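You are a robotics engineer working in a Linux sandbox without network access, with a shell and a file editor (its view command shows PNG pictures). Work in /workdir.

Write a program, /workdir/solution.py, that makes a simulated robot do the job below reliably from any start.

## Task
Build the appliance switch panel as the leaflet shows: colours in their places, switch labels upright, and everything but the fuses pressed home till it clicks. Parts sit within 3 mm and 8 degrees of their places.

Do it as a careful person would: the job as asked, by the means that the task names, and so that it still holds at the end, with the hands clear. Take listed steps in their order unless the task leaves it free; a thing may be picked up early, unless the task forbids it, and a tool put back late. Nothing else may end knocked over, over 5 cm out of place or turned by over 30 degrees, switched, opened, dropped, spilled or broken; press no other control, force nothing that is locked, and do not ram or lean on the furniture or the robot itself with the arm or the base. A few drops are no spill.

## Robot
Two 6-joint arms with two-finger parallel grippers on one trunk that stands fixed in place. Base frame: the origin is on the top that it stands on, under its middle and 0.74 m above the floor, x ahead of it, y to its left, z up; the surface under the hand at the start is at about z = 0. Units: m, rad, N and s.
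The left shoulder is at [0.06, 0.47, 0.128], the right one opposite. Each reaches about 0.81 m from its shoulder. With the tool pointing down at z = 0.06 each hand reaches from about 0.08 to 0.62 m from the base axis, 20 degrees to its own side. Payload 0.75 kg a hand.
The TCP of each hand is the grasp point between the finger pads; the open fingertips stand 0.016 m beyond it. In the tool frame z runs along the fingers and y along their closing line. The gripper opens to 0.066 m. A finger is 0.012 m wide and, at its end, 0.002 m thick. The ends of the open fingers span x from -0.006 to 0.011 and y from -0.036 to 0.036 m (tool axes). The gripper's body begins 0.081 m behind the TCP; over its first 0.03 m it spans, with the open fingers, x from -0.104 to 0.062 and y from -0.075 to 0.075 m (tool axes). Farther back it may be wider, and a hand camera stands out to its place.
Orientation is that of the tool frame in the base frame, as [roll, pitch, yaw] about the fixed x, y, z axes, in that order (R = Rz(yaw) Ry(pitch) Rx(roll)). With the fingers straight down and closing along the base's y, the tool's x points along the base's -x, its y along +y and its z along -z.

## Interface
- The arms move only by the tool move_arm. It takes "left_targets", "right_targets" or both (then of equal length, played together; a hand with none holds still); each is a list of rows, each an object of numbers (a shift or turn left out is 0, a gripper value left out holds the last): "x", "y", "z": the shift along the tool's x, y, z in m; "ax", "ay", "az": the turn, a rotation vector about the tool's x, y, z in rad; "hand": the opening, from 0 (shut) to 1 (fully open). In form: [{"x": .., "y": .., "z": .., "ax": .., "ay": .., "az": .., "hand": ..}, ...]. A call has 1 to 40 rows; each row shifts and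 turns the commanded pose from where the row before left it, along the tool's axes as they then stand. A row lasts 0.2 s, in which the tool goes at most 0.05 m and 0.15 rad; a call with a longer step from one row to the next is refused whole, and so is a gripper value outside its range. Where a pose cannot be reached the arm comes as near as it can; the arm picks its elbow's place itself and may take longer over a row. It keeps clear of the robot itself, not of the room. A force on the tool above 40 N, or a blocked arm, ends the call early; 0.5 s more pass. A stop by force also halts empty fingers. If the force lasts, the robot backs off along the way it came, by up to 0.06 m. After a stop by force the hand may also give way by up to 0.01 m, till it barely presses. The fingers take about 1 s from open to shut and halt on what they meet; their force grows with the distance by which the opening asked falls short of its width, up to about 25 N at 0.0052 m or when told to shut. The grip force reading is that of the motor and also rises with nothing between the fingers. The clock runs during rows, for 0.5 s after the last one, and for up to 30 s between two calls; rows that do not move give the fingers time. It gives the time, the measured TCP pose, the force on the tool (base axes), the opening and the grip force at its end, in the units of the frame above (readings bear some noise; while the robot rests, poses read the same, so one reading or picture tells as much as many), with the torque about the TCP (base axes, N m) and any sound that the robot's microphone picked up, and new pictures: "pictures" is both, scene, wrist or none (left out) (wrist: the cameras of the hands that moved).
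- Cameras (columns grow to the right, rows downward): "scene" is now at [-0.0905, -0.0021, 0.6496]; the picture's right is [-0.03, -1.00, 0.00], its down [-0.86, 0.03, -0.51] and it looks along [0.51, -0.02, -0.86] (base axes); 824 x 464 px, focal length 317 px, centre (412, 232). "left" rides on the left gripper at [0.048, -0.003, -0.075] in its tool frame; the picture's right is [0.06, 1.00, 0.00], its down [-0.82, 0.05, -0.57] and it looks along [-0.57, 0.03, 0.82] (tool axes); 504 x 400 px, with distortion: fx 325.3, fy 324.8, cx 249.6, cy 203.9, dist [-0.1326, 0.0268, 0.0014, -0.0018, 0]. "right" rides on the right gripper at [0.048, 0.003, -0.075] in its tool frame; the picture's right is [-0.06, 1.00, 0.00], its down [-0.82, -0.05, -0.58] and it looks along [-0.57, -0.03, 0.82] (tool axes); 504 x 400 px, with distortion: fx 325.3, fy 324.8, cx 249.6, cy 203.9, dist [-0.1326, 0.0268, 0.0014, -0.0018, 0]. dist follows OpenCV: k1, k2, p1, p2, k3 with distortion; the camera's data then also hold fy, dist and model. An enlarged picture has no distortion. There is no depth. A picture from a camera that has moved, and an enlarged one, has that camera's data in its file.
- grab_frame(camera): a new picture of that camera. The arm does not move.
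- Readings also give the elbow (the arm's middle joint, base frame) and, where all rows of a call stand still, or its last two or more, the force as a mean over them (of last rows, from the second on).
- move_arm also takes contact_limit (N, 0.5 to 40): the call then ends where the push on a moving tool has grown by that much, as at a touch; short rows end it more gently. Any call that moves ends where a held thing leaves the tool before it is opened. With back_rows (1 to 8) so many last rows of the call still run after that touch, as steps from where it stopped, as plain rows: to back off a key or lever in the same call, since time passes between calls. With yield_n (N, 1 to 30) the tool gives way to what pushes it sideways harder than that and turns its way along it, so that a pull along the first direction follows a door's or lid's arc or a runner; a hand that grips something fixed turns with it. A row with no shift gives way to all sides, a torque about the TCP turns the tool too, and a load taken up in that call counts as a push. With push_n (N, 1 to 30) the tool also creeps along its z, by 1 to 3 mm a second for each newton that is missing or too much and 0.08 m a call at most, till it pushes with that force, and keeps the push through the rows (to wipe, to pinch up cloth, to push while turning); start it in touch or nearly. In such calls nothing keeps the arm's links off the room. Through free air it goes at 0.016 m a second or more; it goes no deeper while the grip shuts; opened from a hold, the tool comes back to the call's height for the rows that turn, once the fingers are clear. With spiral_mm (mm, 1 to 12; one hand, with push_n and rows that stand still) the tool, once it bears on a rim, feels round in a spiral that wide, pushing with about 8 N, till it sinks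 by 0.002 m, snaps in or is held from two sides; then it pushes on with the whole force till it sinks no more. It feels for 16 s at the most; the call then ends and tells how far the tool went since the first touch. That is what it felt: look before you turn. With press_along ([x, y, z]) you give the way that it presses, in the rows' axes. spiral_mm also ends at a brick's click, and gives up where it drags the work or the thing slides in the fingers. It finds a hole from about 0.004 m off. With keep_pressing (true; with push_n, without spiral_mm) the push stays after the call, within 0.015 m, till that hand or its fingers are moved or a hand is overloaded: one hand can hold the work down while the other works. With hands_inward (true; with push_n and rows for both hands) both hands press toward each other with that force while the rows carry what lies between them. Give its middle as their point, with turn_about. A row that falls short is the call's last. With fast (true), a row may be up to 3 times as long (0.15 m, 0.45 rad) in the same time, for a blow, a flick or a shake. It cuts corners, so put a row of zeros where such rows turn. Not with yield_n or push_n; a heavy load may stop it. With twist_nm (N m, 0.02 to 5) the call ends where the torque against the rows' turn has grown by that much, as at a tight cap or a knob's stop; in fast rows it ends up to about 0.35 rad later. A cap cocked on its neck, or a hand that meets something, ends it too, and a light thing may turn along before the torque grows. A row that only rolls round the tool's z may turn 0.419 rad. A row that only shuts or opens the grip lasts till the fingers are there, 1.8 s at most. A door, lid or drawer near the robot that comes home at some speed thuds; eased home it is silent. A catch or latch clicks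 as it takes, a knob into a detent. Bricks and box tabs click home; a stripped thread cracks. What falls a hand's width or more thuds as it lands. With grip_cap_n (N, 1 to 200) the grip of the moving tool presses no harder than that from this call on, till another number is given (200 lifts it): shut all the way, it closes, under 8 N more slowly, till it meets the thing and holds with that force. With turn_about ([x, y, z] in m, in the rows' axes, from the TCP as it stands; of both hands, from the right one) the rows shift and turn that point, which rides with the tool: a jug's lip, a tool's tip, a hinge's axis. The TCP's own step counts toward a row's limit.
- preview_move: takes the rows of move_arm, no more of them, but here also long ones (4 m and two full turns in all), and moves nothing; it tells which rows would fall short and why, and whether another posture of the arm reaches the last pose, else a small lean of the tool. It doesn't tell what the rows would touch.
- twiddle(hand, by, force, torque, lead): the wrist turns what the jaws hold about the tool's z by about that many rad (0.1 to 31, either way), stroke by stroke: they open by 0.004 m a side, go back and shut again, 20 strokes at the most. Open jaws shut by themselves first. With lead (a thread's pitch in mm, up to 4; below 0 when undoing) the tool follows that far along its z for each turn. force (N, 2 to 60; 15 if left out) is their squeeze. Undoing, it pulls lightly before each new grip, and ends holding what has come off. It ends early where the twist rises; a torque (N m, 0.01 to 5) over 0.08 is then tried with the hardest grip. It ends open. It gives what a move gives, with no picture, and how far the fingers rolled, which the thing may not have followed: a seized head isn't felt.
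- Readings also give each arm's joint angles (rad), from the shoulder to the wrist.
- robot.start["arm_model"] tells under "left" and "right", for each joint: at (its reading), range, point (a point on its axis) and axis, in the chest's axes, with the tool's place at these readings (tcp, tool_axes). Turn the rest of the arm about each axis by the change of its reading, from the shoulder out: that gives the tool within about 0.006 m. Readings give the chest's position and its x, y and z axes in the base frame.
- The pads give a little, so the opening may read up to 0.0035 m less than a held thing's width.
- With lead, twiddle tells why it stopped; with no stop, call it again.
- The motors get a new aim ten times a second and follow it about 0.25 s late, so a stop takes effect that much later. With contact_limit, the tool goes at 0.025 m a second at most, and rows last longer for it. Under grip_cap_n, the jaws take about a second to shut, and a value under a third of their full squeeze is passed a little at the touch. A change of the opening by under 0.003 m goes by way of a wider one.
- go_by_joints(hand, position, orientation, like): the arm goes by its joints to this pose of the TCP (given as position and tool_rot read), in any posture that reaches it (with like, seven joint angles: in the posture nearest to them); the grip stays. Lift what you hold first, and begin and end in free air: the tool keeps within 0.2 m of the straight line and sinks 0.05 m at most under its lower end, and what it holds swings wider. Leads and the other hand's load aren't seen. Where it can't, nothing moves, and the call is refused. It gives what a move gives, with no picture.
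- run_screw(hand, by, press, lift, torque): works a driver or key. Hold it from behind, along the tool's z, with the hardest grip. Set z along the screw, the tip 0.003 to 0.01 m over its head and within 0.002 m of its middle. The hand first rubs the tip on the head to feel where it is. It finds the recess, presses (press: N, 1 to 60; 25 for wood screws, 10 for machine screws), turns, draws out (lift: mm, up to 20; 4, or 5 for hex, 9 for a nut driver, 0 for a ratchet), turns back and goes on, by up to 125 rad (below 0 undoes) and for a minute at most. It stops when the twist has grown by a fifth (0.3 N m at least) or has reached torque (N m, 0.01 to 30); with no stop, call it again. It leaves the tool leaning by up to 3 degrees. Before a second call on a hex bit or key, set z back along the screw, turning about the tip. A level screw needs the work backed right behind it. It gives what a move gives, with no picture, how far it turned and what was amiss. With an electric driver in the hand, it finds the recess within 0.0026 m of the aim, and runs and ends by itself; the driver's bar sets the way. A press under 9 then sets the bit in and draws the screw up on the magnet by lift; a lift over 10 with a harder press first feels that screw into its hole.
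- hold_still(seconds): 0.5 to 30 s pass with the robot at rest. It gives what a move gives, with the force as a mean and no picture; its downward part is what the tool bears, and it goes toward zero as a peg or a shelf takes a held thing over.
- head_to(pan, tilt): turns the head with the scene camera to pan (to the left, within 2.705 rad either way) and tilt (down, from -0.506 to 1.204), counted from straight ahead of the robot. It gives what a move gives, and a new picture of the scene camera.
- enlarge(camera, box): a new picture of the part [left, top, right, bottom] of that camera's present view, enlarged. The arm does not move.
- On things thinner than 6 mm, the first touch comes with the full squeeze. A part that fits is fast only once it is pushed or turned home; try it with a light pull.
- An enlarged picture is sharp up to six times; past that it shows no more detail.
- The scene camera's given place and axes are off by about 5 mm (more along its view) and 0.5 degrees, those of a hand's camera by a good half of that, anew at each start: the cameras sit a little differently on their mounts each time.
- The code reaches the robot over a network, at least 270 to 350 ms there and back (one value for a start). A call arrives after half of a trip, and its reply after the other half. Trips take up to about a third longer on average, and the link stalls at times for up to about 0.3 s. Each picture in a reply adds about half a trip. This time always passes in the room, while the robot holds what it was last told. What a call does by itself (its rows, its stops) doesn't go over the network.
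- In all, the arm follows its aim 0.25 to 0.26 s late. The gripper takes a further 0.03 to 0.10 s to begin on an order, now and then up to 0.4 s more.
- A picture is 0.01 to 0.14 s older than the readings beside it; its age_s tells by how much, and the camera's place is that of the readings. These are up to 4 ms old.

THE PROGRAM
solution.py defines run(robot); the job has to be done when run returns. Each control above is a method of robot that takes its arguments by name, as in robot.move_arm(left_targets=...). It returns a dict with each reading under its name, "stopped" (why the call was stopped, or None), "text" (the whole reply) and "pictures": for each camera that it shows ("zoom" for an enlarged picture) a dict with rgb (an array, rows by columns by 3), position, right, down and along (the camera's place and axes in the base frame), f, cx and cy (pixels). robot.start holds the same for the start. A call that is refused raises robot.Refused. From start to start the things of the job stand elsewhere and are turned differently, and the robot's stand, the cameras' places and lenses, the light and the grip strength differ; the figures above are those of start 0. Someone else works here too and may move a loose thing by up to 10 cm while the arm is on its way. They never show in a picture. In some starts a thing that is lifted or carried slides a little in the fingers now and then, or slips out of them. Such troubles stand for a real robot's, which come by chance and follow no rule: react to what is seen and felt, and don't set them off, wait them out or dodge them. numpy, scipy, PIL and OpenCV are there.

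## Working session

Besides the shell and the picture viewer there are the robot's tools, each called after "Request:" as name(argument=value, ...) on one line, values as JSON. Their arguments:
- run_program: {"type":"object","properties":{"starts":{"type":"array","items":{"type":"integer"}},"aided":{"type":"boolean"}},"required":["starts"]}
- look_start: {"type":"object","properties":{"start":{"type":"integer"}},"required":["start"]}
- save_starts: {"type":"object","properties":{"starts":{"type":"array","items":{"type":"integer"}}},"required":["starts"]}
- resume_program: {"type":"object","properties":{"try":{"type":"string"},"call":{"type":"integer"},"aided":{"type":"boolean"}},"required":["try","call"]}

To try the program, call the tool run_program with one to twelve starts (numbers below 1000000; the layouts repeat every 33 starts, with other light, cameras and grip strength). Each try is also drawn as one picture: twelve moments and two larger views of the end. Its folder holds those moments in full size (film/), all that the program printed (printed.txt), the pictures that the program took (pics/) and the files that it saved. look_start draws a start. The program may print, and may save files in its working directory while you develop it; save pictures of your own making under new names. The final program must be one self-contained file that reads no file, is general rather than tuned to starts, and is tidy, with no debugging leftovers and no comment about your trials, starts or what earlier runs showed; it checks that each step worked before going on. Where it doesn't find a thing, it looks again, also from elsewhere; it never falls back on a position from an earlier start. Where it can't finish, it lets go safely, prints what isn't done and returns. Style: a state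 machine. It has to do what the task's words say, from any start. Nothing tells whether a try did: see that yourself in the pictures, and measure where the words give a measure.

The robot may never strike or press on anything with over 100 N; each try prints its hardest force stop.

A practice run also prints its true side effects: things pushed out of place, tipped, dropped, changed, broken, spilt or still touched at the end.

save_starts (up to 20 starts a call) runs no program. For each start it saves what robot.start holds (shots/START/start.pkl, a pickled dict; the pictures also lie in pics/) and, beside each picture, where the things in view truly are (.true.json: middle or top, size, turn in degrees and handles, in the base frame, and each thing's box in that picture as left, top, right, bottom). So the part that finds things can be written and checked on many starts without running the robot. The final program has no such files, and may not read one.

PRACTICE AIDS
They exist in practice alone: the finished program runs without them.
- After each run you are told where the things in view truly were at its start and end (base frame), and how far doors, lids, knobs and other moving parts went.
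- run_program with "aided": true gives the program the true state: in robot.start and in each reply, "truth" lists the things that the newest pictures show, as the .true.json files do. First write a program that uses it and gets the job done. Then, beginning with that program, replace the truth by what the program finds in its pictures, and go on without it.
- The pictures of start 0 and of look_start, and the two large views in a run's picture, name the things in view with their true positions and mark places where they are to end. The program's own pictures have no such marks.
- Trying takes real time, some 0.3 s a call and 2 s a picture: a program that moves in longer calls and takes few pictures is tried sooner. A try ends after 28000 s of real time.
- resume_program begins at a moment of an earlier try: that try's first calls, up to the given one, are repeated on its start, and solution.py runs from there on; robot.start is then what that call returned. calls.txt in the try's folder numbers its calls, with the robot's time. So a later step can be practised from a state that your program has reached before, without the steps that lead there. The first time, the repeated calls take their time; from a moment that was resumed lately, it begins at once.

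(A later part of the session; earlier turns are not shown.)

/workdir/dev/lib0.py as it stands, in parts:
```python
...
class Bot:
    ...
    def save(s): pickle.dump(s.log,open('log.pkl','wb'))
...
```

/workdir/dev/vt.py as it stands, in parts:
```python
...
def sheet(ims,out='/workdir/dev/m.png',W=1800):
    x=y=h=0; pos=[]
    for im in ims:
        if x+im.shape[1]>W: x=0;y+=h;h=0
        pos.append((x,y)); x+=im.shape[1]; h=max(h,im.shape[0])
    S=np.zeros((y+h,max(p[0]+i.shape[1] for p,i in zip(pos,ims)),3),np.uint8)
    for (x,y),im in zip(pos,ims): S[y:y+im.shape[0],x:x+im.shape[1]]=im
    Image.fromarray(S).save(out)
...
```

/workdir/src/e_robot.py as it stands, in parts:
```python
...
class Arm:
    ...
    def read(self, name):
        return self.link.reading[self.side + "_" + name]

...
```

```bash
cd /workdir; cat src/f_station.py dev/xlib.py dev/x2.py dev/x3.py dev/hooks.py dev/build.py
```

```text
# ---------------------------------------------------------------- looking and moving about

CLEAR = 0.15
ARM_NOISE = np.linalg.inv(belief(0.6 * MM, 0.15 * DEG))
LENS_NOISE = np.linalg.inv(belief(0.2 * MM, 0.15 * DEG))
JOINT_LOW = np.array([-2.9, -1.6, 0.56, -1.3, 0.25, -2.9])
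JOINT_HIGH = np.array([2.9, 1.15, 2.8, 1.3, 2.05, 2.9])


def reaches(arm, tool):
    joints = solve_joints(arm.shoulder, tool)
    return joints is not None and bool(((joints > JOINT_LOW) & (joints < JOINT_HIGH)).all())


def viewpoint(arm, target, yaw, tilt, distance, angle=25 * DEG):
    """The tool frame that shows the target from that far, at this angle off the fingers' direction."""
    rot = tool_rot(yaw, tilt)
    return pose(target - rot @ (arm.mount[:3, 3] + distance * np.array([-math.sin(angle), 0, math.cos(angle)])), rot)


def raised(arm, tool, height):
    """The tool frame lifted to this height, and drawn toward the shoulder where the arm is too short for that."""
    out = shifted(tool, EZ * max(height - tool[2, 3], 0))
    inward = unit((arm.shoulder - tool[:3, 3]) * (1, 1, 0))
    while norm(out[:3, 3] - HAND * out[:3, 2] - arm.shoulder) > 0.597:
        out = shifted(out, 3 * MM * inward)
    return out


def pixel_reach(view, frame, trust):
    """How far in the picture a frame this well known may lie from where it is expected."""
    spread = np.linalg.inv(trust)[:3, :3]
    side = view.frame[:3, :2]
    return 3 * math.sqrt(np.trace(side.T @ spread @ side) / 2) * view.focal[0] / norm(frame[:3, 3] - view.eye)


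class Station:
    """Both arms, the cameras and the panel as far as it is built."""

    def __init__(self, robot):
        self.link = Link(robot)
        self.calibration = Calibration()
        self.arms = {side: Arm(self.link, self.calibration, side) for side in SIDES}
        self.panel = housing_shape()

    def housing(self):
        return self.calibration.housing()

    def travel(self, arm, goal, pace=0.04, **options):
        """Up, across and down to the goal."""
        start = arm.tool()
        stops = [start, raised(arm, start, CLEAR), raised(arm, goal, CLEAR), goal]
        frames = []
        for k in range(3):
            if k == 1 or norm(gap(stops[k], stops[k + 1])) > 1 * MM:
                frames += arm.glide(stops[k], stops[k + 1], pace, around=k == 1)
        return arm.follow(frames, **options)

    def park(self, arm):
        yaw = math.copysign(35 * DEG, arm.shoulder[1])
        spot = arm.shoulder + np.array([0.27 * math.cos(yaw), 0.27 * math.sin(yaw), 0.09])
        self.travel(arm, pose(spot, tool_rot(yaw)), pace=0.05)

    def look(self, arm, goal, travel=True, **options):
        move = (lambda *a, **k: self.travel(arm, *a, **k)) if travel else arm.go
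        return arm.view(move(goal, picture=True, still=1, **options)["pictures"][arm.side])

    def see_fingers(self, arm, view):
        """Learns from the fingertips in a view how the camera sits on the hand."""
        cal = self.calibration
        frame, slopes, trust = cal.expect(lambda state: view.frame @ inverse(cal.mount(arm, state)), LENS_NOISE)
        reach, shape = pixel_reach(view, frame, trust), finger_shape(arm.opening())
        wide = reach > 12
        fit = search([view], shape, frame, trust, max(reach, 6), depths=np.arange(-14, 15, 2) * MM if wide else (0,))
        if fit.share > 0.6:
            cal.learn(frame, slopes, fit, LENS_NOISE)
        return fit

    def see_panel(self, arm, view, blockers=()):
        """Finds the panel in a hand's view, learns from it and puts the view's frame right."""
        cal, joints = self.calibration, arm.joints()
        frame, slopes, trust = cal.expect(lambda state: view.frame @ inverse(
            cal.tool(arm, joints, state) @ cal.mount(arm, state)) @ cal.housing(state), ARM_NOISE)
        reach, blockers = pixel_reach(view, frame, trust), [arm.jaws(), *blockers]
        wide = reach > 16
        fit = search([view], self.panel, frame, trust / 4, max(reach, 8), blockers, keep=3 if wide else 1,
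                     rolls=np.arange(-4, 5, 2) * DEG if wide else (0,), depths=(-12 * MM, 0, 12 * MM) if wide else (0,))
        if fit.share > 0.55:
            fit.surprise = cal.learn(frame, slopes, fit, ARM_NOISE)
        return fit

    def scene_view(self, picture):
        view = View(picture, self.calibration.scene(camera_frame(picture)))
        view.given = camera_frame(picture)
        return view

    def find_housing(self):
        cal = self.calibration
        view = self.scene_view(self.link.call("head_to", pan=0.0, tilt=1.0)["pictures"]["scene"])
        starts = [flat_pose(x, y, DECK * MM, yaw * DEG) for x in (0.2, 0.28, 0.36, 0.44) for y in np.arange(-0.24, 0.25, 0.08)
                  for yaw in (-5, 0, 5)]
        tried = sorted((slide(view, self.panel, start, (), 24) for start in starts), key=lambda t: -t[0])
        fits = []
        for _, frame in tried[:5]:
            x, y, z = view.on_level(view.project(frame[:3, 3]), DECK * MM)[0]
            fits.append(search([view], self.panel, flat_pose(x, y, z), belief((0.02, 0.02, 0.006), (0.01, 0.01, 0.1)), 8,
                               rolls=np.arange(-6, 7, 3) * DEG, keep=1))
        best = max(fits, key=lambda fit: fit.share)
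        cal.state[36:38] = best.frame[:2, 3]
        u, v = view.project(best.frame[:3, 3])[0]
        half = view.size / 7
        view = self.scene_view(self.link.call("enlarge", camera="scene", box=[u - half[0], v - half[1], u + half[0], v + half[1]])["pictures"]["zoom"])
        frame, slopes, trust = cal.expect(lambda state: view.frame @ inverse(cal.scene(view.given, state)) @ cal.housing(state), LENS_NOISE)
        fit = search([view], self.panel, best.frame, trust, 16)
        cal.learn(frame, slopes, fit, LENS_NOISE)
        return best, fit

    def calibrate(self, arm):
        sign = -math.copysign(1, arm.shoulder[1])
        bare = pose(arm.shoulder + (0.27, 0, 0.02), tool_rot(0, -10 * DEG))
        for opening in (0.055, 0.036, 0.016):
            fit = self.see_fingers(arm, self.look(arm, bare, hand=opening))
        for yaw, tilt, distance in ((60, 10, 0.24), (90, 25, 0.19), (135, 10, 0.2), (90, -5, 0.2), (20, 5, 0.2), (-20, -5, 0.2), (60, 30, 0.2), (90, 10, 0.17)):
            goal = raised(arm, viewpoint(arm, self.housing()[:3, 3], sign * yaw * DEG, tilt * DEG, distance), 0.11)
            fit = self.see_panel(arm, self.look(arm, goal, hand=OPEN))


def grip_frame(yaw,tilt,hold,floor):
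    R=tool_rot(yaw,tilt); d=(hold-floor-5*abs(math.sin(tilt)))/math.cos(tilt)
    return pose(EZ*hold*MM-R@(TIP-EZ*d*MM),R)
def see_part(st,arm,view,shape,guess,wide):
    trust=belief((.02,.02,.003),(.7*DEG,.7*DEG,10*DEG)) if wide else belief((.003,.003,.002),(.5*DEG,.5*DEG,2*DEG))
    return search([view],shape,guess,trust,40 if wide else 12,[arm.jaws()],rolls=(-4*DEG,0,4*DEG) if wide else (0,))
def upright(F,z=None): return flat_pose(F[0,3],F[1,3],F[2,3] if z is None else z,heading(F))
def pick(st,arm,shape,F,G,width,top,rnd=False):
    z0=F[2,3]
    for k,up in enumerate((top+.03,top+.003)):
        v=st.look(arm,shifted(F@G,EZ*up),travel=k==0,hand=min(OPEN,width+.016))
        f=see_part(st,arm,v,shape,F,k==0); say('part',round(f.share,2),gap(F,f.frame)*U,'tool err',gap(shifted(F@G,EZ*up),arm.tool())*U)
        F=flat_pose(*f.frame[:3,3],heading(F)) if rnd else upright(f.frame)
    for k in range(3):
        arm.go(F@G,pace=.01); e=gap(F@G,arm.tool()); say('at grasp',e*U,arm.read('contact_force'))
        if norm(e[:3])<.8*MM: break
    v=arm.view(arm.send([],hand=0,still=1,picture=True)['pictures'][arm.side]); say('grip',arm.opening(),arm.read('grip_force'))
    held=inverse(arm.tool())@F
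    v=st.look(arm,shifted(arm.tool(),EZ*.03),travel=False,pace=.015)
    return see_held(arm,v,shape,held,True)
def see_held(arm,v,shape,held,wide=False):
    T=arm.tool(); trust=belief((.002,.001,.002),(1*DEG,3*DEG,1*DEG),T[:3,:3])
    f=search([v],shape,T@held,trust,12 if wide else 6,[arm.jaws()],keep=1); h=inverse(T)@f.frame
    say('held',round(f.share,2),f.count,'moved',gap(held,h)*U); return h
def measure(st,arm,v,shape,held,slot):
    held=see_held(arm,v,shape,held); T=arm.tool()
    f=st.see_panel(arm,v,[(shape,T@held,1*MM)]); rel=gap(np.eye(4),inverse(f.frame@slot)@T@held)
    say('  panel',round(f.share,2),f.count,round(getattr(f,'surprise',-1),1),'REL',rel*U,'F',arm.read('contact_force'))
    return held,f.frame,rel
def place(st,arm,shape,held,slot,depth,rnd=False):
    H=st.housing()
    def want(up): 
        P=shifted(H@slot,EZ*up)
        return P@inverse(held)
    v=st.look(arm,want(depth+.025),pace=.03); held,H,rel=measure(st,arm,v,shape,held,slot)
    for up in(.010,.005,.003,.002):
        g=want(depth+up); v=st.look(arm,g,travel=False,pace=.01); say('hover',up,'tool err',gap(g,arm.tool())*U); held,H,rel=measure(st,arm,v,shape,held,slot)
    for up in np.linspace(depth,0,4)[1:]:
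        g=want(up); v=st.look(arm,g,travel=False,pace=.004); say('down',round(up,4),'tool err',gap(g,arm.tool())*U); _,_,rel=measure(st,arm,v,shape,held,slot)
    c=st.link.clicks; T=want(0)
    for F in(4,8,12,16,20,25,30):
        r=arm.follow([T],push=-EZ*F,picture=True,still=2); say('push',F,'tool err',gap(T,arm.tool())*U,'mean',r.get(arm.side+'_mean force'))
        v=arm.view(r['pictures'][arm.side]); measure(st,arm,v,shape,held,slot)
        if st.link.clicks>c or arm.short: break
    arm.follow([T],push=-EZ*2,still=2); w=arm.opening()
    arm.send([],hand=w+.010,still=1); st.look(arm,shifted(T,EZ*.04),travel=False,pace=.015)
    return st.link.clicks>c
def truth(robot,name):
    t=[t for t in robot.start['truth'] if t['name']==name][0]; return flat_pose(*t['centre'][:2],t['foot_top_z'][0],(t['yaw']+90)*DEG)
def setup(robot,sides=SIDES):
    st=Station(robot); L,R=st.arms['left'],st.arms['right']
    st.park(L); st.park(R); a,b=st.find_housing(); say('housing',a.share,b.share,st.calibration.state[36:48]*np.r_[U,U])
    for s in sides: st.calibrate(st.arms[s]); st.park(st.arms[s])
    c=st.calibration.state
    for i in(0,18): say('cal',c[i:i+6]/DEG,c[i+6:i+12]*1e3,c[i+12:i+18]*U)
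    return st,L,R
def quiet(fn,*a,**k):
    global say
    old=say; say=lambda *x: old(*x) if '!!' in x[0] else None
    try: return fn(*a,**k)
    finally: say=old
def hover(st,arm,shape,held,slot,depth):
    H=st.housing(); want=lambda up: shifted(H@slot,EZ*up)@inverse(held)
    for k,up in enumerate((.02,.008,.003)):
        v=st.look(arm,want(depth+up),travel=k==0,pace=.03 if k==0 else .01); held,H,rel=quiet(measure,st,arm,v,shape,held,slot)
    say('hover REL',rel*U); return held,want(0)
def rel(st,arm,shape,held,slot,tag):
    v=arm.view(st.link.call('grab_frame',camera=arm.side)['pictures'][arm.side]); h,H,r=quiet(measure,st,arm,v,shape,held,slot); say(tag,'REL',r*U); return h
def creep(st,arm,T,z0,stop=True,n=14,dz=.0007,way=-EZ):
    "raw aim steps along way"
    c=st.link.clicks,st.link.pops; out=[]
    for k in range(n):
        q=solve_joints(arm.shoulder,arm.aim,arm.joints()[5],True); J=jacobian(arm.shoulder,q,carry(arm.aim,TIP))
        r=arm.send([links(arm.shoulder,q+J[:3].T@way*dz*1e3/STIFFNESS)[0]],still=2)
        out.append('%.1f/%.0f'%(gap(T,arm.tool())[:3]@way*1e3,-np.array(r.get(arm.side+'_mean force') or [0,0,0])@way))
        if stop and (st.link.clicks,st.link.pops)!=c or arm.short: break
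    say('creep',way,' '.join(out))
def gripped(st,arm,shape,held,slot,depth):
    held,T=hover(st,arm,shape,held,slot,depth)
    arm.go(shifted(T,EZ*.003),pace=.005); rel(st,arm,shape,held,slot,'at3'); arm.go(shifted(T,EZ*.001),pace=.005); rel(st,arm,shape,held,slot,'at1')
    creep(st,arm,T,0,dz=.001,n=20); rel(st,arm,shape,held,slot,'end'); return T,held
def leave(st,arm):
    arm.send([],hand=arm.opening()+.010,still=1); return st.look(arm,shifted(arm.tool(),EZ*.03),travel=False,pace=.015)
def seated(st,arm,v,shape,slot):
    f=st.see_panel(arm,v,[(shape,st.housing()@slot,2*MM)]); g=search([v],shape,f.frame@slot,belief((.001,.001,.004),(1*DEG,1*DEG,2*DEG)),8,[arm.jaws(),(st.panel,f.frame,-.5*MM)])
    say('seated',round(g.share,2),gap(f.frame@slot,g.frame)*U); return f.frame
def twostage(st,arm,shape,held,slot,depth,top):
    held,T=hover(st,arm,shape,held,slot,depth)
    arm.go(shifted(T,EZ*.003),pace=.005); rel(st,arm,shape,held,slot,'at3')
    H=seated(st,arm,leave(st,arm),shape,slot); arm.send([],hand=0)
    P=pose(carry(H@slot,EZ*top)-T[:3,:3]@TIP,T[:3,:3]); arm.go(shifted(P,EZ*.006),pace=.01); arm.go(shifted(P,EZ*.002),pace=.005)
    creep(st,arm,P,0,dz=.001,n=20); seated(st,arm,st.look(arm,shifted(P,EZ*.03),travel=False,pace=.01,hand=.05),shape,slot)
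def run(robot):
    st,L,R=setup(robot)
    G=grip_frame(-90*DEG,10*DEG,5,2)
    sh=yoke_shape(False); slot=flat_pose(-.037,0); held=quiet(pick,st,L,sh,truth(robot,'switch yoke'),G,.046,.008); say('== switch yoke two-stage')
    twostage(st,L,sh,held,slot,.011,.008); st.panel.join(sh,slot)
    sh=yoke_shape(True); slot=flat_pose(.037,0); held=quiet(pick,st,L,sh,truth(robot,'fuse yoke'),G,.046,.008); say('== fuse yoke gripped + pull')
    T,held=gripped(st,L,sh,held,slot,.011); creep(st,L,T,0,way=EZ,dz=.002,n=20); creep(st,L,T,0,dz=.002,n=20); seated(st,L,leave(st,L),sh,slot); st.panel.join(sh,slot)
    sh=switch_shape(); slot=flat_pose(-.037,-.015,-.014); held=quiet(pick,st,L,sh,truth(robot,'green washer switch'),grip_frame(90*DEG,-5*DEG,32,27),.032,.016); say('== switch gripped + side + pull',L.opening())
    T,held=gripped(st,L,sh,held,slot,.022); creep(st,L,T,0,way=EX,dz=.002,n=10); rel(st,L,sh,held,slot,'side'); creep(st,L,T,0,way=-EX,dz=.002,n=4); creep(st,L,T,0,way=EZ,dz=.002,n=15); creep(st,L,T,0,dz=.002,n=15); seated(st,L,leave(st,L),sh,slot); st.panel.join(sh,slot)
    sh=barrel_shape(); slot=flat_pose(.037,-.015,-.014); held=quiet(pick,st,L,sh,flat_pose(*truth(robot,'orange fuse barrel')[:3,3],60*DEG),grip_frame(-90*DEG,15*DEG,32,27.5),.021,.016,True); say('== barrel two-stage',L.opening())
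    twostage(st,L,sh,held,slot,.022,.041); st.panel.join(sh,slot); st.park(L)
    sh=cover_shape(True); slot=flat_pose(.037,0,.008); F=truth(robot,'fuse cover')@flat_pose(0,0,0,math.pi); held=quiet(pick,st,R,sh,F,grip_frame(90*DEG,10*DEG,8,4),.052,.013); say('== cover gripped',R.opening())
    T,held=gripped(st,R,sh,held,slot,.019); seated(st,R,leave(st,R),sh,slot); st.panel.join(sh,slot)
    sh=fuse_shape(); F=flat_pose(*truth(robot,'black fuse')[:3,3],-70*DEG); held=quiet(pick,st,R,sh,F,grip_frame(90*DEG,10*DEG,33,28),.010,.012,True); say('== fuse',R.opening())
    slot=flat_pose(.037,-.015,.027-.024); held,T=hover(st,R,sh,held,slot,.024); R.go(shifted(T,EZ*.003),pace=.005); rel(st,R,sh,held,slot,'at3')
    v=leave(st,R); 
    for tilt in(25,): v=st.look(R,viewpoint(R,carry(st.housing(),[.037,-.015,.03]),90*DEG,tilt*DEG,.14),travel=False,hand=OPEN); st.link.call('enlarge',camera='right',box=[150,50,350,210])
    sh=cap_shape(); F=flat_pose(.21,-.103,0,-20*DEG); held=quiet(pick,st,R,sh,F,grip_frame(90*DEG,10*DEG,14,9),.022,.012,True); say('== cap',R.opening())
    slot=flat_pose(.037,-.015,.022); T,held=gripped(st,R,sh,held,slot,.02); seated(st,R,leave(st,R),sh,slot)
    v=st.look(R,viewpoint(R,carry(st.housing(),[.037,-.015,.03]),90*DEG,25*DEG,.14),travel=False,hand=OPEN)
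    v=st.look(R,viewpoint(R,carry(st.housing(),[.037,-.015,.03]),20*DEG,25*DEG,.17),hand=OPEN)
    st.park(R)
def run(robot):
    st=Station(robot); L,R=st.arms['left'],st.arms['right']
    st.park(L); st.park(R); a,b=st.find_housing(); say('housing',a.share,b.share,st.calibration.state[36:48]*np.r_[U,U])
    st.link.call('head_to',pan=0.0,tilt=1.05)
    for i in range(3):
        for j in range(3):
            st.link.call('enlarge',camera='scene',box=[j*824/3,i*464/3,(j+1)*824/3,(i+1)*464/3])
    pickle.dump(st.calibration.state,open('cal.pkl','wb'))
# ---- dev hooks
import pickle, time, os, json, traceback
np.set_printoptions(linewidth=200,suppress=True,precision=2)
U=np.array([1e3,1e3,1e3,1/DEG,1/DEG,1/DEG])
class _Dev: n=0; log=[]; fits=[]; depth=0; out=None; k=0; views={}
def say(*a):
    if _Dev.out is None: _Dev.out=open('log.txt','w',buffering=1)
    print(f'[{_Dev.n}]',*a,file=_Dev.out)
_call=Link.call
def _hcall(self,control,**kw):
    r=_call(self,control,**kw); _Dev.n+=1
    d={k:v for k,v in r.items() if k!='pictures'}; d['pics']={c:{k:v for k,v in p.items() if k!='rgb'} for c,p in (r.get('pictures') or {}).items()}
    for c,p in (r.get('pictures') or {}).items():
        p['name']=f'{_Dev.n:04d}_{c}'; cv2.imwrite('p'+p['name']+'.png',np.ascontiguousarray(p['rgb'])[:,:,::-1])
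    d['call']=control; d['kw']=kw; d['n']=_Dev.n; _Dev.log.append(d)
    known=('time','left_','right_','chest','head','left joints allow','right joints allow','truth','scene','left:','right:','zoom','stops so far')
    extra=[l for l in r['text'].split('\n') if l.strip() and not l.startswith(known)]
    if extra and control!='enlarge': say('   !!',' | '.join(extra)[:200])
    return r
Link.call=_hcall
_vinit=View.__init__
def _hview(self,picture,frame):
    _vinit(self,picture,frame); self.name=picture.get('name','start'); self.meta={k:v for k,v in picture.items() if k!='rgb'}
View.__init__=_hview
def _wrapfit(fn,name):
    def w(views,shape,*a,**k):
        _Dev.depth+=1
        try: f=fn(views,shape,*a,**k)
        finally: _Dev.depth-=1
        if _Dev.depth==0: _Dev.fits.append(dict(n=_Dev.n,fn=name,views=[(v.name,v.meta,v.frame) for v in views],shape=shape,a=a,k=k,frame=f.frame,share=f.share,count=f.count))
        return f
    return w
refine=_wrapfit(refine,'refine'); search=_wrapfit(search,'search')
def dump():
    pickle.dump(_Dev.log,open('log.pkl','wb'))
    def flat(o):
        if isinstance(o,Shape): return ('SHAPE',o.__dict__)
        if isinstance(o,(list,tuple)): return type(o)(flat(x) for x in o)
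        if isinstance(o,dict): return {k:flat(v) for k,v in o.items()}
        return o
    pickle.dump(flat(_Dev.fits),open('fits.pkl','wb'))
def guarded(fn):
    def run(robot):
        try: fn(robot)
        except Exception: say(traceback.format_exc()); print(traceback.format_exc()[-600:])
        finally: dump()
    return run
import sys,glob
parts=[open(f).read().rstrip('\n')+'\n\n\n' for f in sorted(glob.glob('/workdir/src/*.py'))]
if len(sys.argv)>1: parts+=[open('/workdir/dev/hooks.py').read()]+[open(f).read() for f in sys.argv[1:]]+['\nrun=guarded(run)\n']
src=''.join(parts).rstrip('\n')+'\n'; compile(src,'solution.py','exec'); open('/workdir/solution.py','w').write(src); print(len(src.split('\n')),'lines')
```

```bash
cd /workdir; cat dev/vt.py dev/sf.py; ls runs; ls runs/009_start1 runs/009_start1/pics | head -60; cat runs/009_start*/log.txt
```

```text
import json,glob,pickle,sys
from PIL import Image
for f in sorted(glob.glob('/workdir/src/*.py')): exec(open(f).read())
def loadpic(run,n):
    d=glob.glob(f'/workdir/runs/{run}*')[0]
    f=glob.glob(f'{d}/pics/{n:03d}_*.png')[0]
    p=json.load(open(f[:-4]+'.json')); p['rgb']=np.array(Image.open(f).convert('RGB')); return p
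def camframe(p):
    R=np.column_stack([p['right'],p['down'],p['along']]); u,_,vt=np.linalg.svd(R); return pose(p['position'],u@vt)
def loadview(run,n):
    p=loadpic(run,n); return View(p,camframe(p))
def overlay(view,items,k=2,crop=False,text=''):
    im=cv2.resize(view.rgb,None,fx=k,fy=k,interpolation=cv2.INTER_CUBIC)
    im=(255*(im/255.)**0.75).astype(np.uint8); allp=[]
    for it in items:
        shape,frame=it[:2]; bl=it[2] if len(it)>2 else ()
        t=Trace(view,shape,frame,bl)
        if not len(t.rows): continue
        off,cl=t.measure(1.5); allp.append(t.pixels)
        for p,o,c in zip(t.pixels,off,cl):
            q=(p+.5)*k-.5
            cv2.circle(im,tuple(np.round(q*16).astype(int)),12,(0,255,255) if c>.4 and abs(o)<1 else (255,0,255),-1,cv2.LINE_AA,4)
    if crop and allp:
        P=np.vstack(allp)*k; a=np.maximum(P.min(0)-25,0).astype(int); b=(P.max(0)+25).astype(int); im=im[a[1]:b[1],a[0]:b[0]].copy()
    cv2.putText(im,text,(3,14),0,.45,(255,255,0),1,cv2.LINE_AA)
    return im
def sheet(ims,out='/workdir/dev/m.png',W=1800):
    x=y=h=0; pos=[]
    for im in ims:
        if x+im.shape[1]>W: x=0;y+=h;h=0
        pos.append((x,y)); x+=im.shape[1]; h=max(h,im.shape[0])
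    S=np.zeros((y+h,max(p[0]+i.shape[1] for p,i in zip(pos,ims)),3),np.uint8)
    for (x,y),im in zip(pos,ims): S[y:y+im.shape[0],x:x+im.shape[1]]=im
    Image.fromarray(S).save(out)
def fitdims(mk,D,keys,views,frames,trust=None,reaches=(4,3,2,2,1.5,1.5,1.5),sig=2.0,blockers=None):
    D=dict(D); D0=dict(D); frames=list(frames); nk=len(keys)
    trust=belief(.02,10*DEG) if trust is None else trust
    for reach in reaches:
        s=mk(D); ss=[mk({**D,k:D[k]+1e-4}) for k in keys]
        n=nk+6*len(views); H=np.zeros((n,n)); g=np.zeros(n); rs=[]
        for i,(V,F) in enumerate(zip(views,frames)):
            bl=blockers[i] if blockers else ()
            t=Trace(V,s,F,bl); off,cl=t.measure(reach); J=np.zeros((len(off),n))
            J[:,nk+6*i:nk+6*i+6]=t.slopes(F[:3,3])
            for j,s2 in enumerate(ss):
                t2=Trace(V,s2,F,bl)
                if len(t2.rows)==len(t.rows): J[:,j]=((t2.pixels-t.pixels)*t.across).sum(1)/1e-4
            w=t.weight*cl/(1+(off/(.5*reach))**2)**1.5
            H+=(J.T*w)@J; g+=(J.T*w)@off; H[nk+6*i:nk+6*i+6,nk+6*i:nk+6*i+6]+=trust
            rs.append(np.sqrt((w*off**2).sum()/w.sum()))
        H[:nk,:nk]+=np.eye(nk)/sig**2; g[:nk]+=np.array([D0[k]-D[k] for k in keys])/sig**2
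        x=np.linalg.solve(H,g)
        for j,k in enumerate(keys): D[k]+=x[j]
        frames=[nudged(F,x[nk+6*i:nk+6*i+6]) for i,F in enumerate(frames)]
    sd=np.sqrt(np.diag(np.linalg.inv(H)))
    print('  '.join(f'{k}={D[k]:.2f}({sd[j]:.2f})' for j,k in enumerate(keys)),' rms',np.round(rs,2))
    return D,frames
SH={'left':np.array([.06,.47,.128]),'right':np.array([.06,-.47,.128])}
def loadlog(run): return pickle.load(open(glob.glob(f'/workdir/runs/{run}*/log.pkl')[0],'rb'))
def rpose(d,a): return pose(d[a+'_position'],Rotation.from_euler('xyz',d[a+'_tool_rot']).as_matrix())
def rjoints(d,a): return np.array(d[a+'_joint angles'])[[0,1,3,4,5,6]]*([-1,1,1,-1,1,-1] if a=='left' else 1)
np.set_printoptions(linewidth=200,suppress=True,precision=3)
def runpics(run):
    "pairs of (log entry, camera name, View) in order"
    d=glob.glob(f'/workdir/runs/{run}*')[0]; L=loadlog(run)
    fs=sorted(glob.glob(d+'/pics/*.png'),key=lambda f:int(f.split('/')[-1].split('_')[0])); out=[]; i=0
    groups={}
    for f in fs: groups.setdefault(int(f.split('/')[-1].split('_')[0]),[]).append(f)
    ents=[e for e in L if e['pics']]; last=None; k=0; keys=sorted(groups)
    for e in L:
        if 'left_position' in e: last=e
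        if e['pics']:
            for f in groups[keys[k]]:
                cam=f.split('_')[-1][:-4]; out.append((e,last,cam,f))
            k+=1
    return out
def fview(f,e,cam):
    p=dict(e['pics'][cam]); p['rgb']=np.array(Image.open(f).convert('RGB')); return View(p,camframe(p))
def scat(x,y,c=None,title='',w=300,h=260):
    x=np.array(x,float);y=np.array(y,float); im=np.full((h,w,3),255,np.uint8)
    if len(x)==0: return im
    x0,x1,y0,y1=x.min(),x.max()+1e-9,y.min(),y.max()+1e-9
    tp=lambda a,b:(int(10+(a-x0)/(x1-x0)*(w-20)),int(h-22-(b-y0)/(y1-y0)*(h-44)))
    cv2.line(im,tp(x0,0),tp(x1,0),(190,190,190)); cv2.line(im,tp(0,y0),tp(0,y1),(190,190,190))
    for i in range(len(x)): cv2.circle(im,tp(x[i],y[i]),2,(0,0,0) if c is None else [(0,0,255),(255,0,0),(0,160,0),(200,140,0)][int(c[i])],-1)
    cv2.putText(im,f'{title} y {y0:.3g}..{y1:.3g}',(3,12),0,.42,(0,0,0)); cv2.putText(im,f'x {x0:.3g}..{x1:.3g}',(3,h-4),0,.42,(0,0,0)); cv2.rectangle(im,(0,0),(w-1,h-1),(0,0,0))
    return im
def grav(sh,q):
    T,P,A=links(sh,q); tau=np.zeros(6)
    for m,c,first in((.8,(P[1]+P[2])/2,1),(.6,(P[2]+P[3])/2,2),(.2,P[4],2),(.9,P[4]+.08*T[:3,2],5)):
        for j in range(first+1): tau[j]+=np.cross(c-P[j],[0,0,-9.81*m])@A[j]
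    return tau
U=np.array([1e3,1e3,1e3,1/DEG,1/DEG,1/DEG])

def rundir(run): return sorted(glob.glob(f'/workdir/runs/{run}*'))[0]
def unflat(o):
    if isinstance(o,tuple) and len(o)==2 and isinstance(o[0],str) and o[0]=='SHAPE':
        s=Shape(1); s.__dict__.update(o[1]); return s
    if isinstance(o,(list,tuple)): return type(o)(unflat(x) for x in o)
    if isinstance(o,dict): return {k:unflat(v) for k,v in o.items()}
    return o
def loadfits(run):
    d=rundir(run); F=unflat(pickle.load(open(d+'/fits.pkl','rb')))
    for f in F: f['dir']=d
    return F
def pview(d,name,meta,frame):
    p=dict(meta); p['rgb']=np.array(Image.open(f'{d}/p{name}.png').convert('RGB')); v=View(p,frame); v.name=name; return v
def fitview(f,i=0): return pview(f['dir'],*f['views'][i])
def fitblockers(f):
    a=f['a']; return f['k'].get('blockers',a[3] if len(a)>3 else ())
def showfits(F,ns,k=1,crop=False,W=2020):
    ims=[]
    for n in ns:
        fs=[f for f in F if f['n']==n]
        for name in dict.fromkeys(f['views'][0][0] for f in fs):
            g=[f for f in fs if f['views'][0][0]==name]; v=fitview(g[0]); items=[]
            for f in g:
                to=v.frame@inverse(f['views'][0][2]); items.append((f['shape'],to@f['frame'],[(s,to@p,m) for s,p,m in fitblockers(f)]))
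            ims.append(overlay(v,items,k,crop,f"{n} "+' '.join('%.2f'%f['share'] for f in g)))
    sheet(ims,W=W)
def showpics(run,ns,k=1,W=2020):
    ims=[]
    for n in ns:
        for f in sorted(glob.glob(f'{rundir(run)}/p{n:04d}_*.png')):
            im=cv2.resize(np.array(Image.open(f).convert('RGB')),None,fx=k,fy=k,interpolation=cv2.INTER_CUBIC); im=(255*(im/255.)**0.8).astype(np.uint8)
            cv2.putText(im,str(n),(3,14),0,.5,(255,255,0),1,cv2.LINE_AA); ims.append(im)
    sheet(ims,W=W)
def aims_of(L,a,start):
    T=rpose(start,a); aim=pose(T[:3,3]+5*MM*EZ,tool_rot(tool_heading(T))); out=[]
    for e in L:
        for r in e['kw'].get(a+'_targets',[]):
            aim=aim@pose([r.get(k,0) for k in 'xyz'],turn([r.get('a'+k,0) for k in 'xyz']))
        if a+'_targets' in e['kw'] and (e.get('stopped') or any('out of reach' in k for k in e)): aim=rpose(e,a)
        out.append(aim)
    return out
exec(open('/workdir/dev/vt.py').read())
# sf.py RUN mode(p=pics,f=fits,c=cropped fits) scale n...
run,mode,k=sys.argv[1],sys.argv[2],float(sys.argv[3]); ns=[int(a) for a in sys.argv[4:]]
showpics(run,ns,k) if mode=='p' else showfits(loadfits(run),ns,k,mode=='c')
002_start1
003_start0
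004_start0
005_start0
006_start0
006_start12
006_start7
007_start0
008_start0
009_start1
009_start10
009_start11
009_start14
009_start17
009_start19
009_start3
009_start5
runs/009_start1:
cal.pkl
calls.txt
film
film.png
fits.pkl
log.pkl
log.txt
p0003_scene.png
p0004_zoom.png
p0005_scene.png
p0006_zoom.png
p0007_zoom.png
p0008_zoom.png
p0009_zoom.png
p0010_zoom.png
p0011_zoom.png
p0012_zoom.png
p0013_zoom.png
p0014_zoom.png
pics
printed.txt
solution.py

runs/009_start1/pics:
000_left.json
000_left.png
000_right.json
000_right.png
000_scene.json
000_scene.png
005_scene.json
005_scene.png
006_zoom.json
006_zoom.png
007_scene.json
007_scene.png
008_zoom.json
008_zoom.png
009_zoom.json
009_zoom.png
010_zoom.json
010_zoom.png
011_zoom.json
011_zoom.png
012_zoom.json
012_zoom.png
013_zoom.json
013_zoom.png
014_zoom.json
014_zoom.png
015_zoom.json
015_zoom.png
016_zoom.json
016_zoom.png
[4] housing 0.8871256034889815 0.8788958962586452 [340.71 -85.19  51.92   0.     0.     0.22  -0.    -3.05  -4.75   0.35   0.17  -0.1 ]
[4] housing 0.7861945409456291 0.8437387885189616 [ 282.5  -152.35   52.17   -0.     -0.     -0.17    0.      6.6    10.24   -0.68   -0.27    0.17]
[4] housing 0.897185596156637 0.8810426844691774 [ 245.21 -104.2    51.94   -0.     -0.      0.15    0.     -2.26   -3.54   -0.13   -0.07    0.05]
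[4] housing 0.8951866791270431 0.8964264217346279 [332.8   -4.3   52.04  -0.     0.    -0.05   0.     1.43   2.23  -0.03  -0.08   0.05]
[4] housing 0.8864879815358347 0.9068350888490385 [343.31  -4.73  52.07  -0.     0.    -0.19   0.     2.79   4.35  -0.08  -0.25   0.15]
[4] housing 0.891770607209843 0.9014819307419724 [ 333.48 -101.57   52.02    0.      0.     -0.02   -0.      0.67    1.05    0.19    0.23   -0.15]
[4] housing 0.8864178868436545 0.883314403405051 [ 339.71 -102.61   51.95    0.      0.      0.14   -0.     -1.8    -2.79    0.25    0.06   -0.04]
[4] housing 0.8731499616372563 0.8630863188941157 [ 339.15 -101.44   51.98   -0.     -0.      0.3     0.     -0.92   -1.43   -0.09   -0.03    0.03]
```

```bash
cd /workdir; cat > dev/st.py <<'E'
exec(open('/workdir/dev/vt.py').read())
run=sys.argv[1]; d=f'/workdir/runs/{run}'
T=[np.array(Image.open(f'{d}/p{n:04d}_zoom.png').convert('RGB')) for n in range(6,15)]
print([t.shape for t in T])
L=pickle.load(open(d+'/log.pkl','rb'))
for n in (5,6,7,10): print({k:v for k,v in list(L[n-1]['pics'].values())[0].items()})
h=min(t.shape[0] for t in T); w=min(t.shape[1] for t in T)
im=np.vstack([np.hstack([t[:h,:w] for t in T[3*i:3*i+3]]) for i in range(3)])
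Image.fromarray(im).resize((2000,int(2000*im.shape[0]/im.shape[1]))).save('/workdir/dev/m.png')
E
python3 dev/st.py 009_start1; python3 -c "
import json
for t in json.load(open('/workdir/shots/1/pics/000_scene.true.json')): print(t)" | cut -c1-260
```

```text
[(464, 824, 3), (464, 824, 3), (464, 824, 3), (464, 824, 3), (464, 824, 3), (464, 824, 3), (464, 824, 3), (464, 824, 3), (464, 824, 3)]
{'position': array([-0.092, -0.   ,  0.648]), 'right': array([-0.002, -1.   ,  0.   ]), 'down': array([-0.868,  0.001, -0.496]), 'along': array([ 0.496, -0.001, -0.868]), 'f': 287.9, 'cx': 412.0, 'cy': 232.0, 'age_s': 0.05}
{'position': array([-0.092, -0.   ,  0.648]), 'right': array([-0.002, -1.   ,  0.   ]), 'down': array([-0.868,  0.001, -0.496]), 'along': array([ 0.496, -0.001, -0.868]), 'f': 863.5, 'cx': 1235.7, 'cy': 695.9, 'age_s': 0.031}
{'position': array([-0.092, -0.   ,  0.648]), 'right': array([-0.002, -1.   ,  0.   ]), 'down': array([-0.868,  0.001, -0.496]), 'along': array([ 0.496, -0.001, -0.868]), 'f': 863.5, 'cx': 412.0, 'cy': 695.9, 'age_s': 0.022}
{'position': array([-0.092, -0.   ,  0.648]), 'right': array([-0.002, -1.   ,  0.   ]), 'down': array([-0.868,  0.001, -0.496]), 'along': array([ 0.496, -0.001, -0.868]), 'f': 863.9, 'cx': 412.0, 'cy': 232.0, 'age_s': 0.036}
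time_s
things
```

View /workdir/dev/m.png

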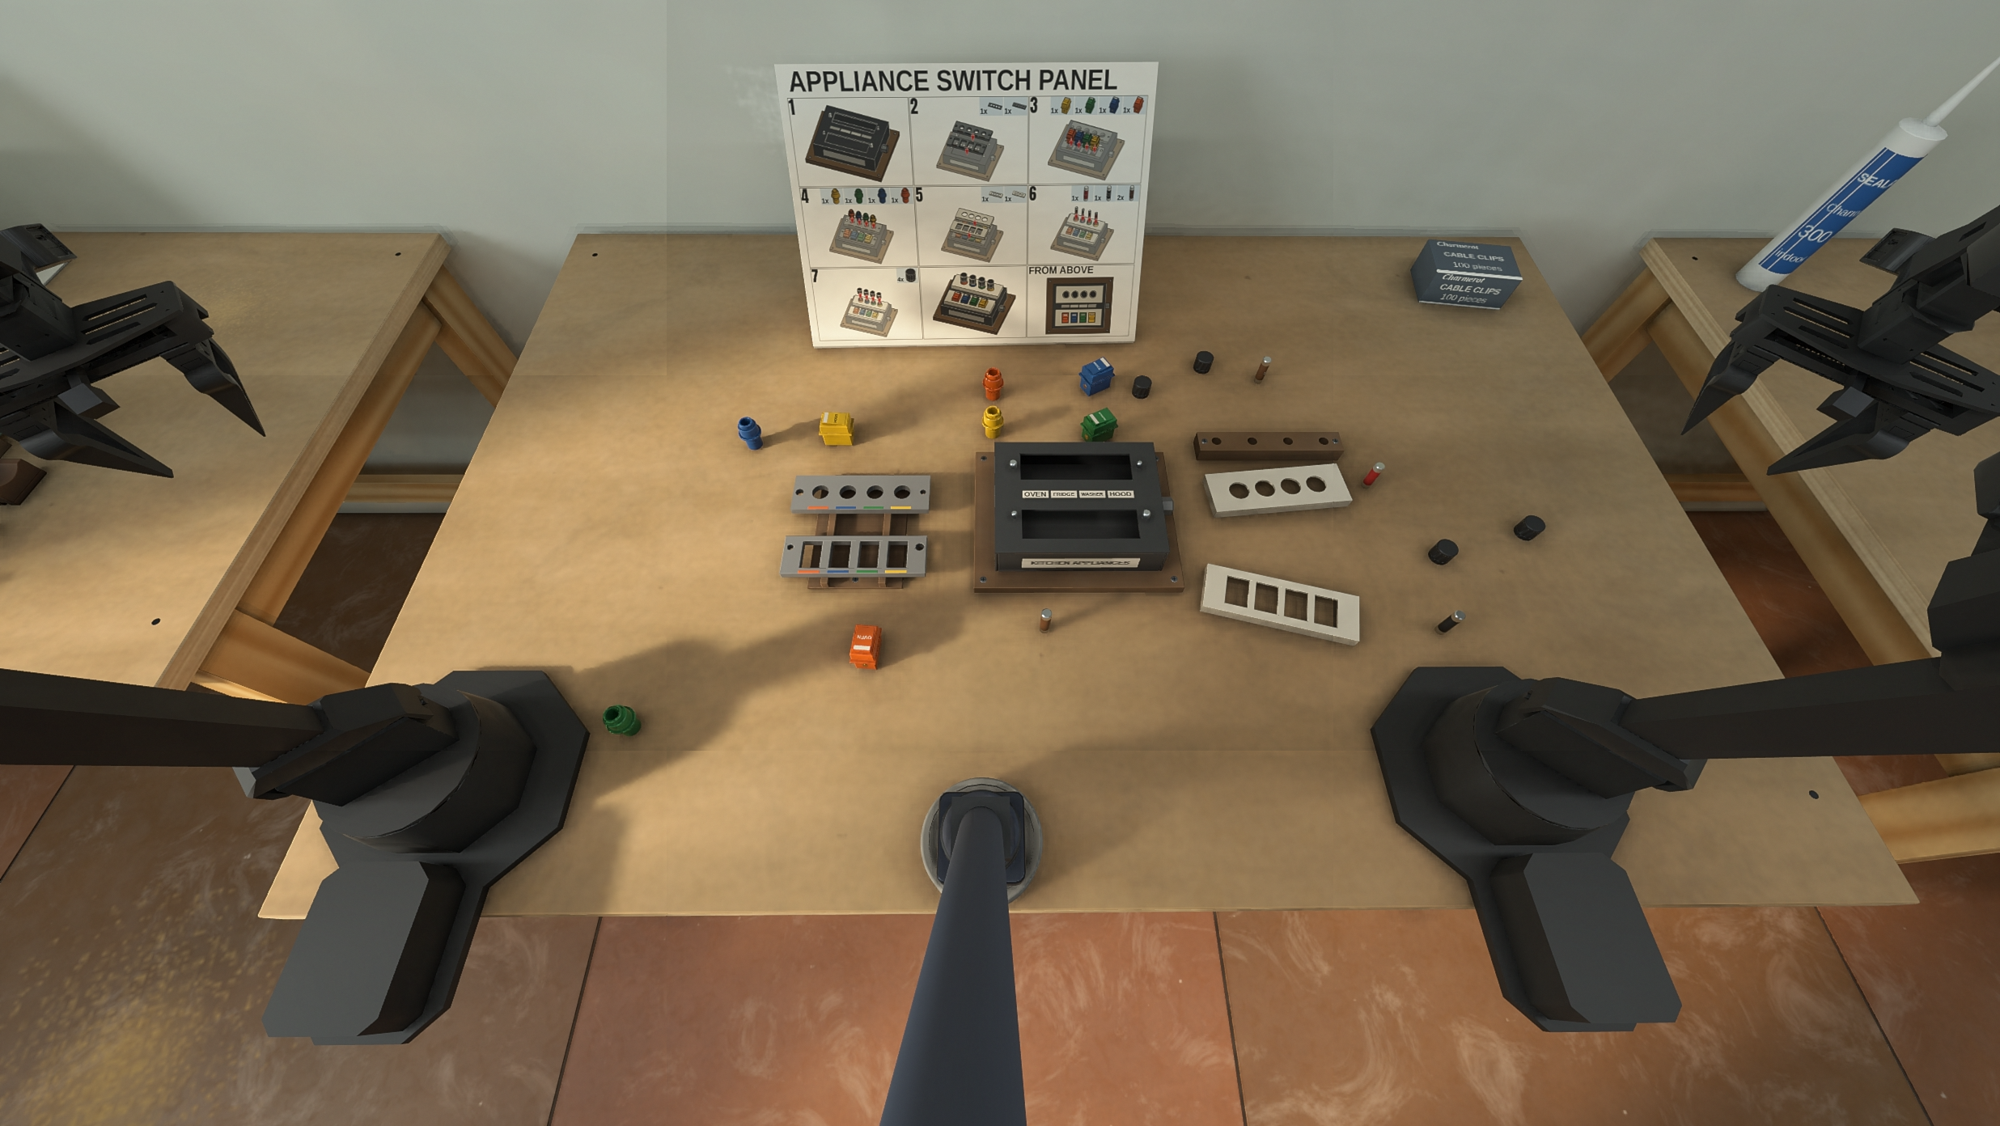

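```bash
cd /workdir; cat > dev/st.py <<'E'
exec(open('/workdir/dev/vt.py').read())
ims=[]
for s in sys.argv[1:]:
    d=f'/workdir/runs/009_start{s}'
    T=[np.array(Image.open(f'{d}/p{n:04d}_zoom.png').convert('RGB')) for n in range(6,15)]
    im=np.vstack([np.hstack(T[3*i:3*i+3]) for i in range(3)])[200:1100,300:2200]
    im=cv2.resize(im,(1000,474),interpolation=cv2.INTER_AREA); cv2.putText(im,s,(5,20),0,.7,(255,255,0),2); ims.append(im)
sheet(ims,W=2000)
E
python3 dev/st.py 3 5 10 11 14 17 19; python3 -c "
import json
for t in json.load(open('/workdir/shots/1/pics/000_scene.true.json'))['things'][:3]: print(t)" | cut -c1-360
```

```text
{'name': 'brown fuse', 'centre': [0.208, -0.062, 0.019], 'size': [0.01, 0.01, 0.038], 'yaw': 57.0, 'tilt': 0, 'foot_top_z': [0.0, 0.038], 'box': [401, 260, 406, 270]}
{'name': 'black fuse', 'centre': [0.205, -0.469, 0.019], 'size': [0.01, 0.01, 0.038], 'yaw': 22.0, 'tilt': 0, 'foot_top_z': [0.0, 0.038], 'box': [554, 235, 564, 245]}
{'name': 'brown fuse', 'centre': [0.554, -0.348, 0.019], 'size': [0.01, 0.01, 0.038], 'yaw': -23.0, 'tilt': 0, 'foot_top_z': [0.0, 0.038], 'box': [471, 147, 477, 158]}
```

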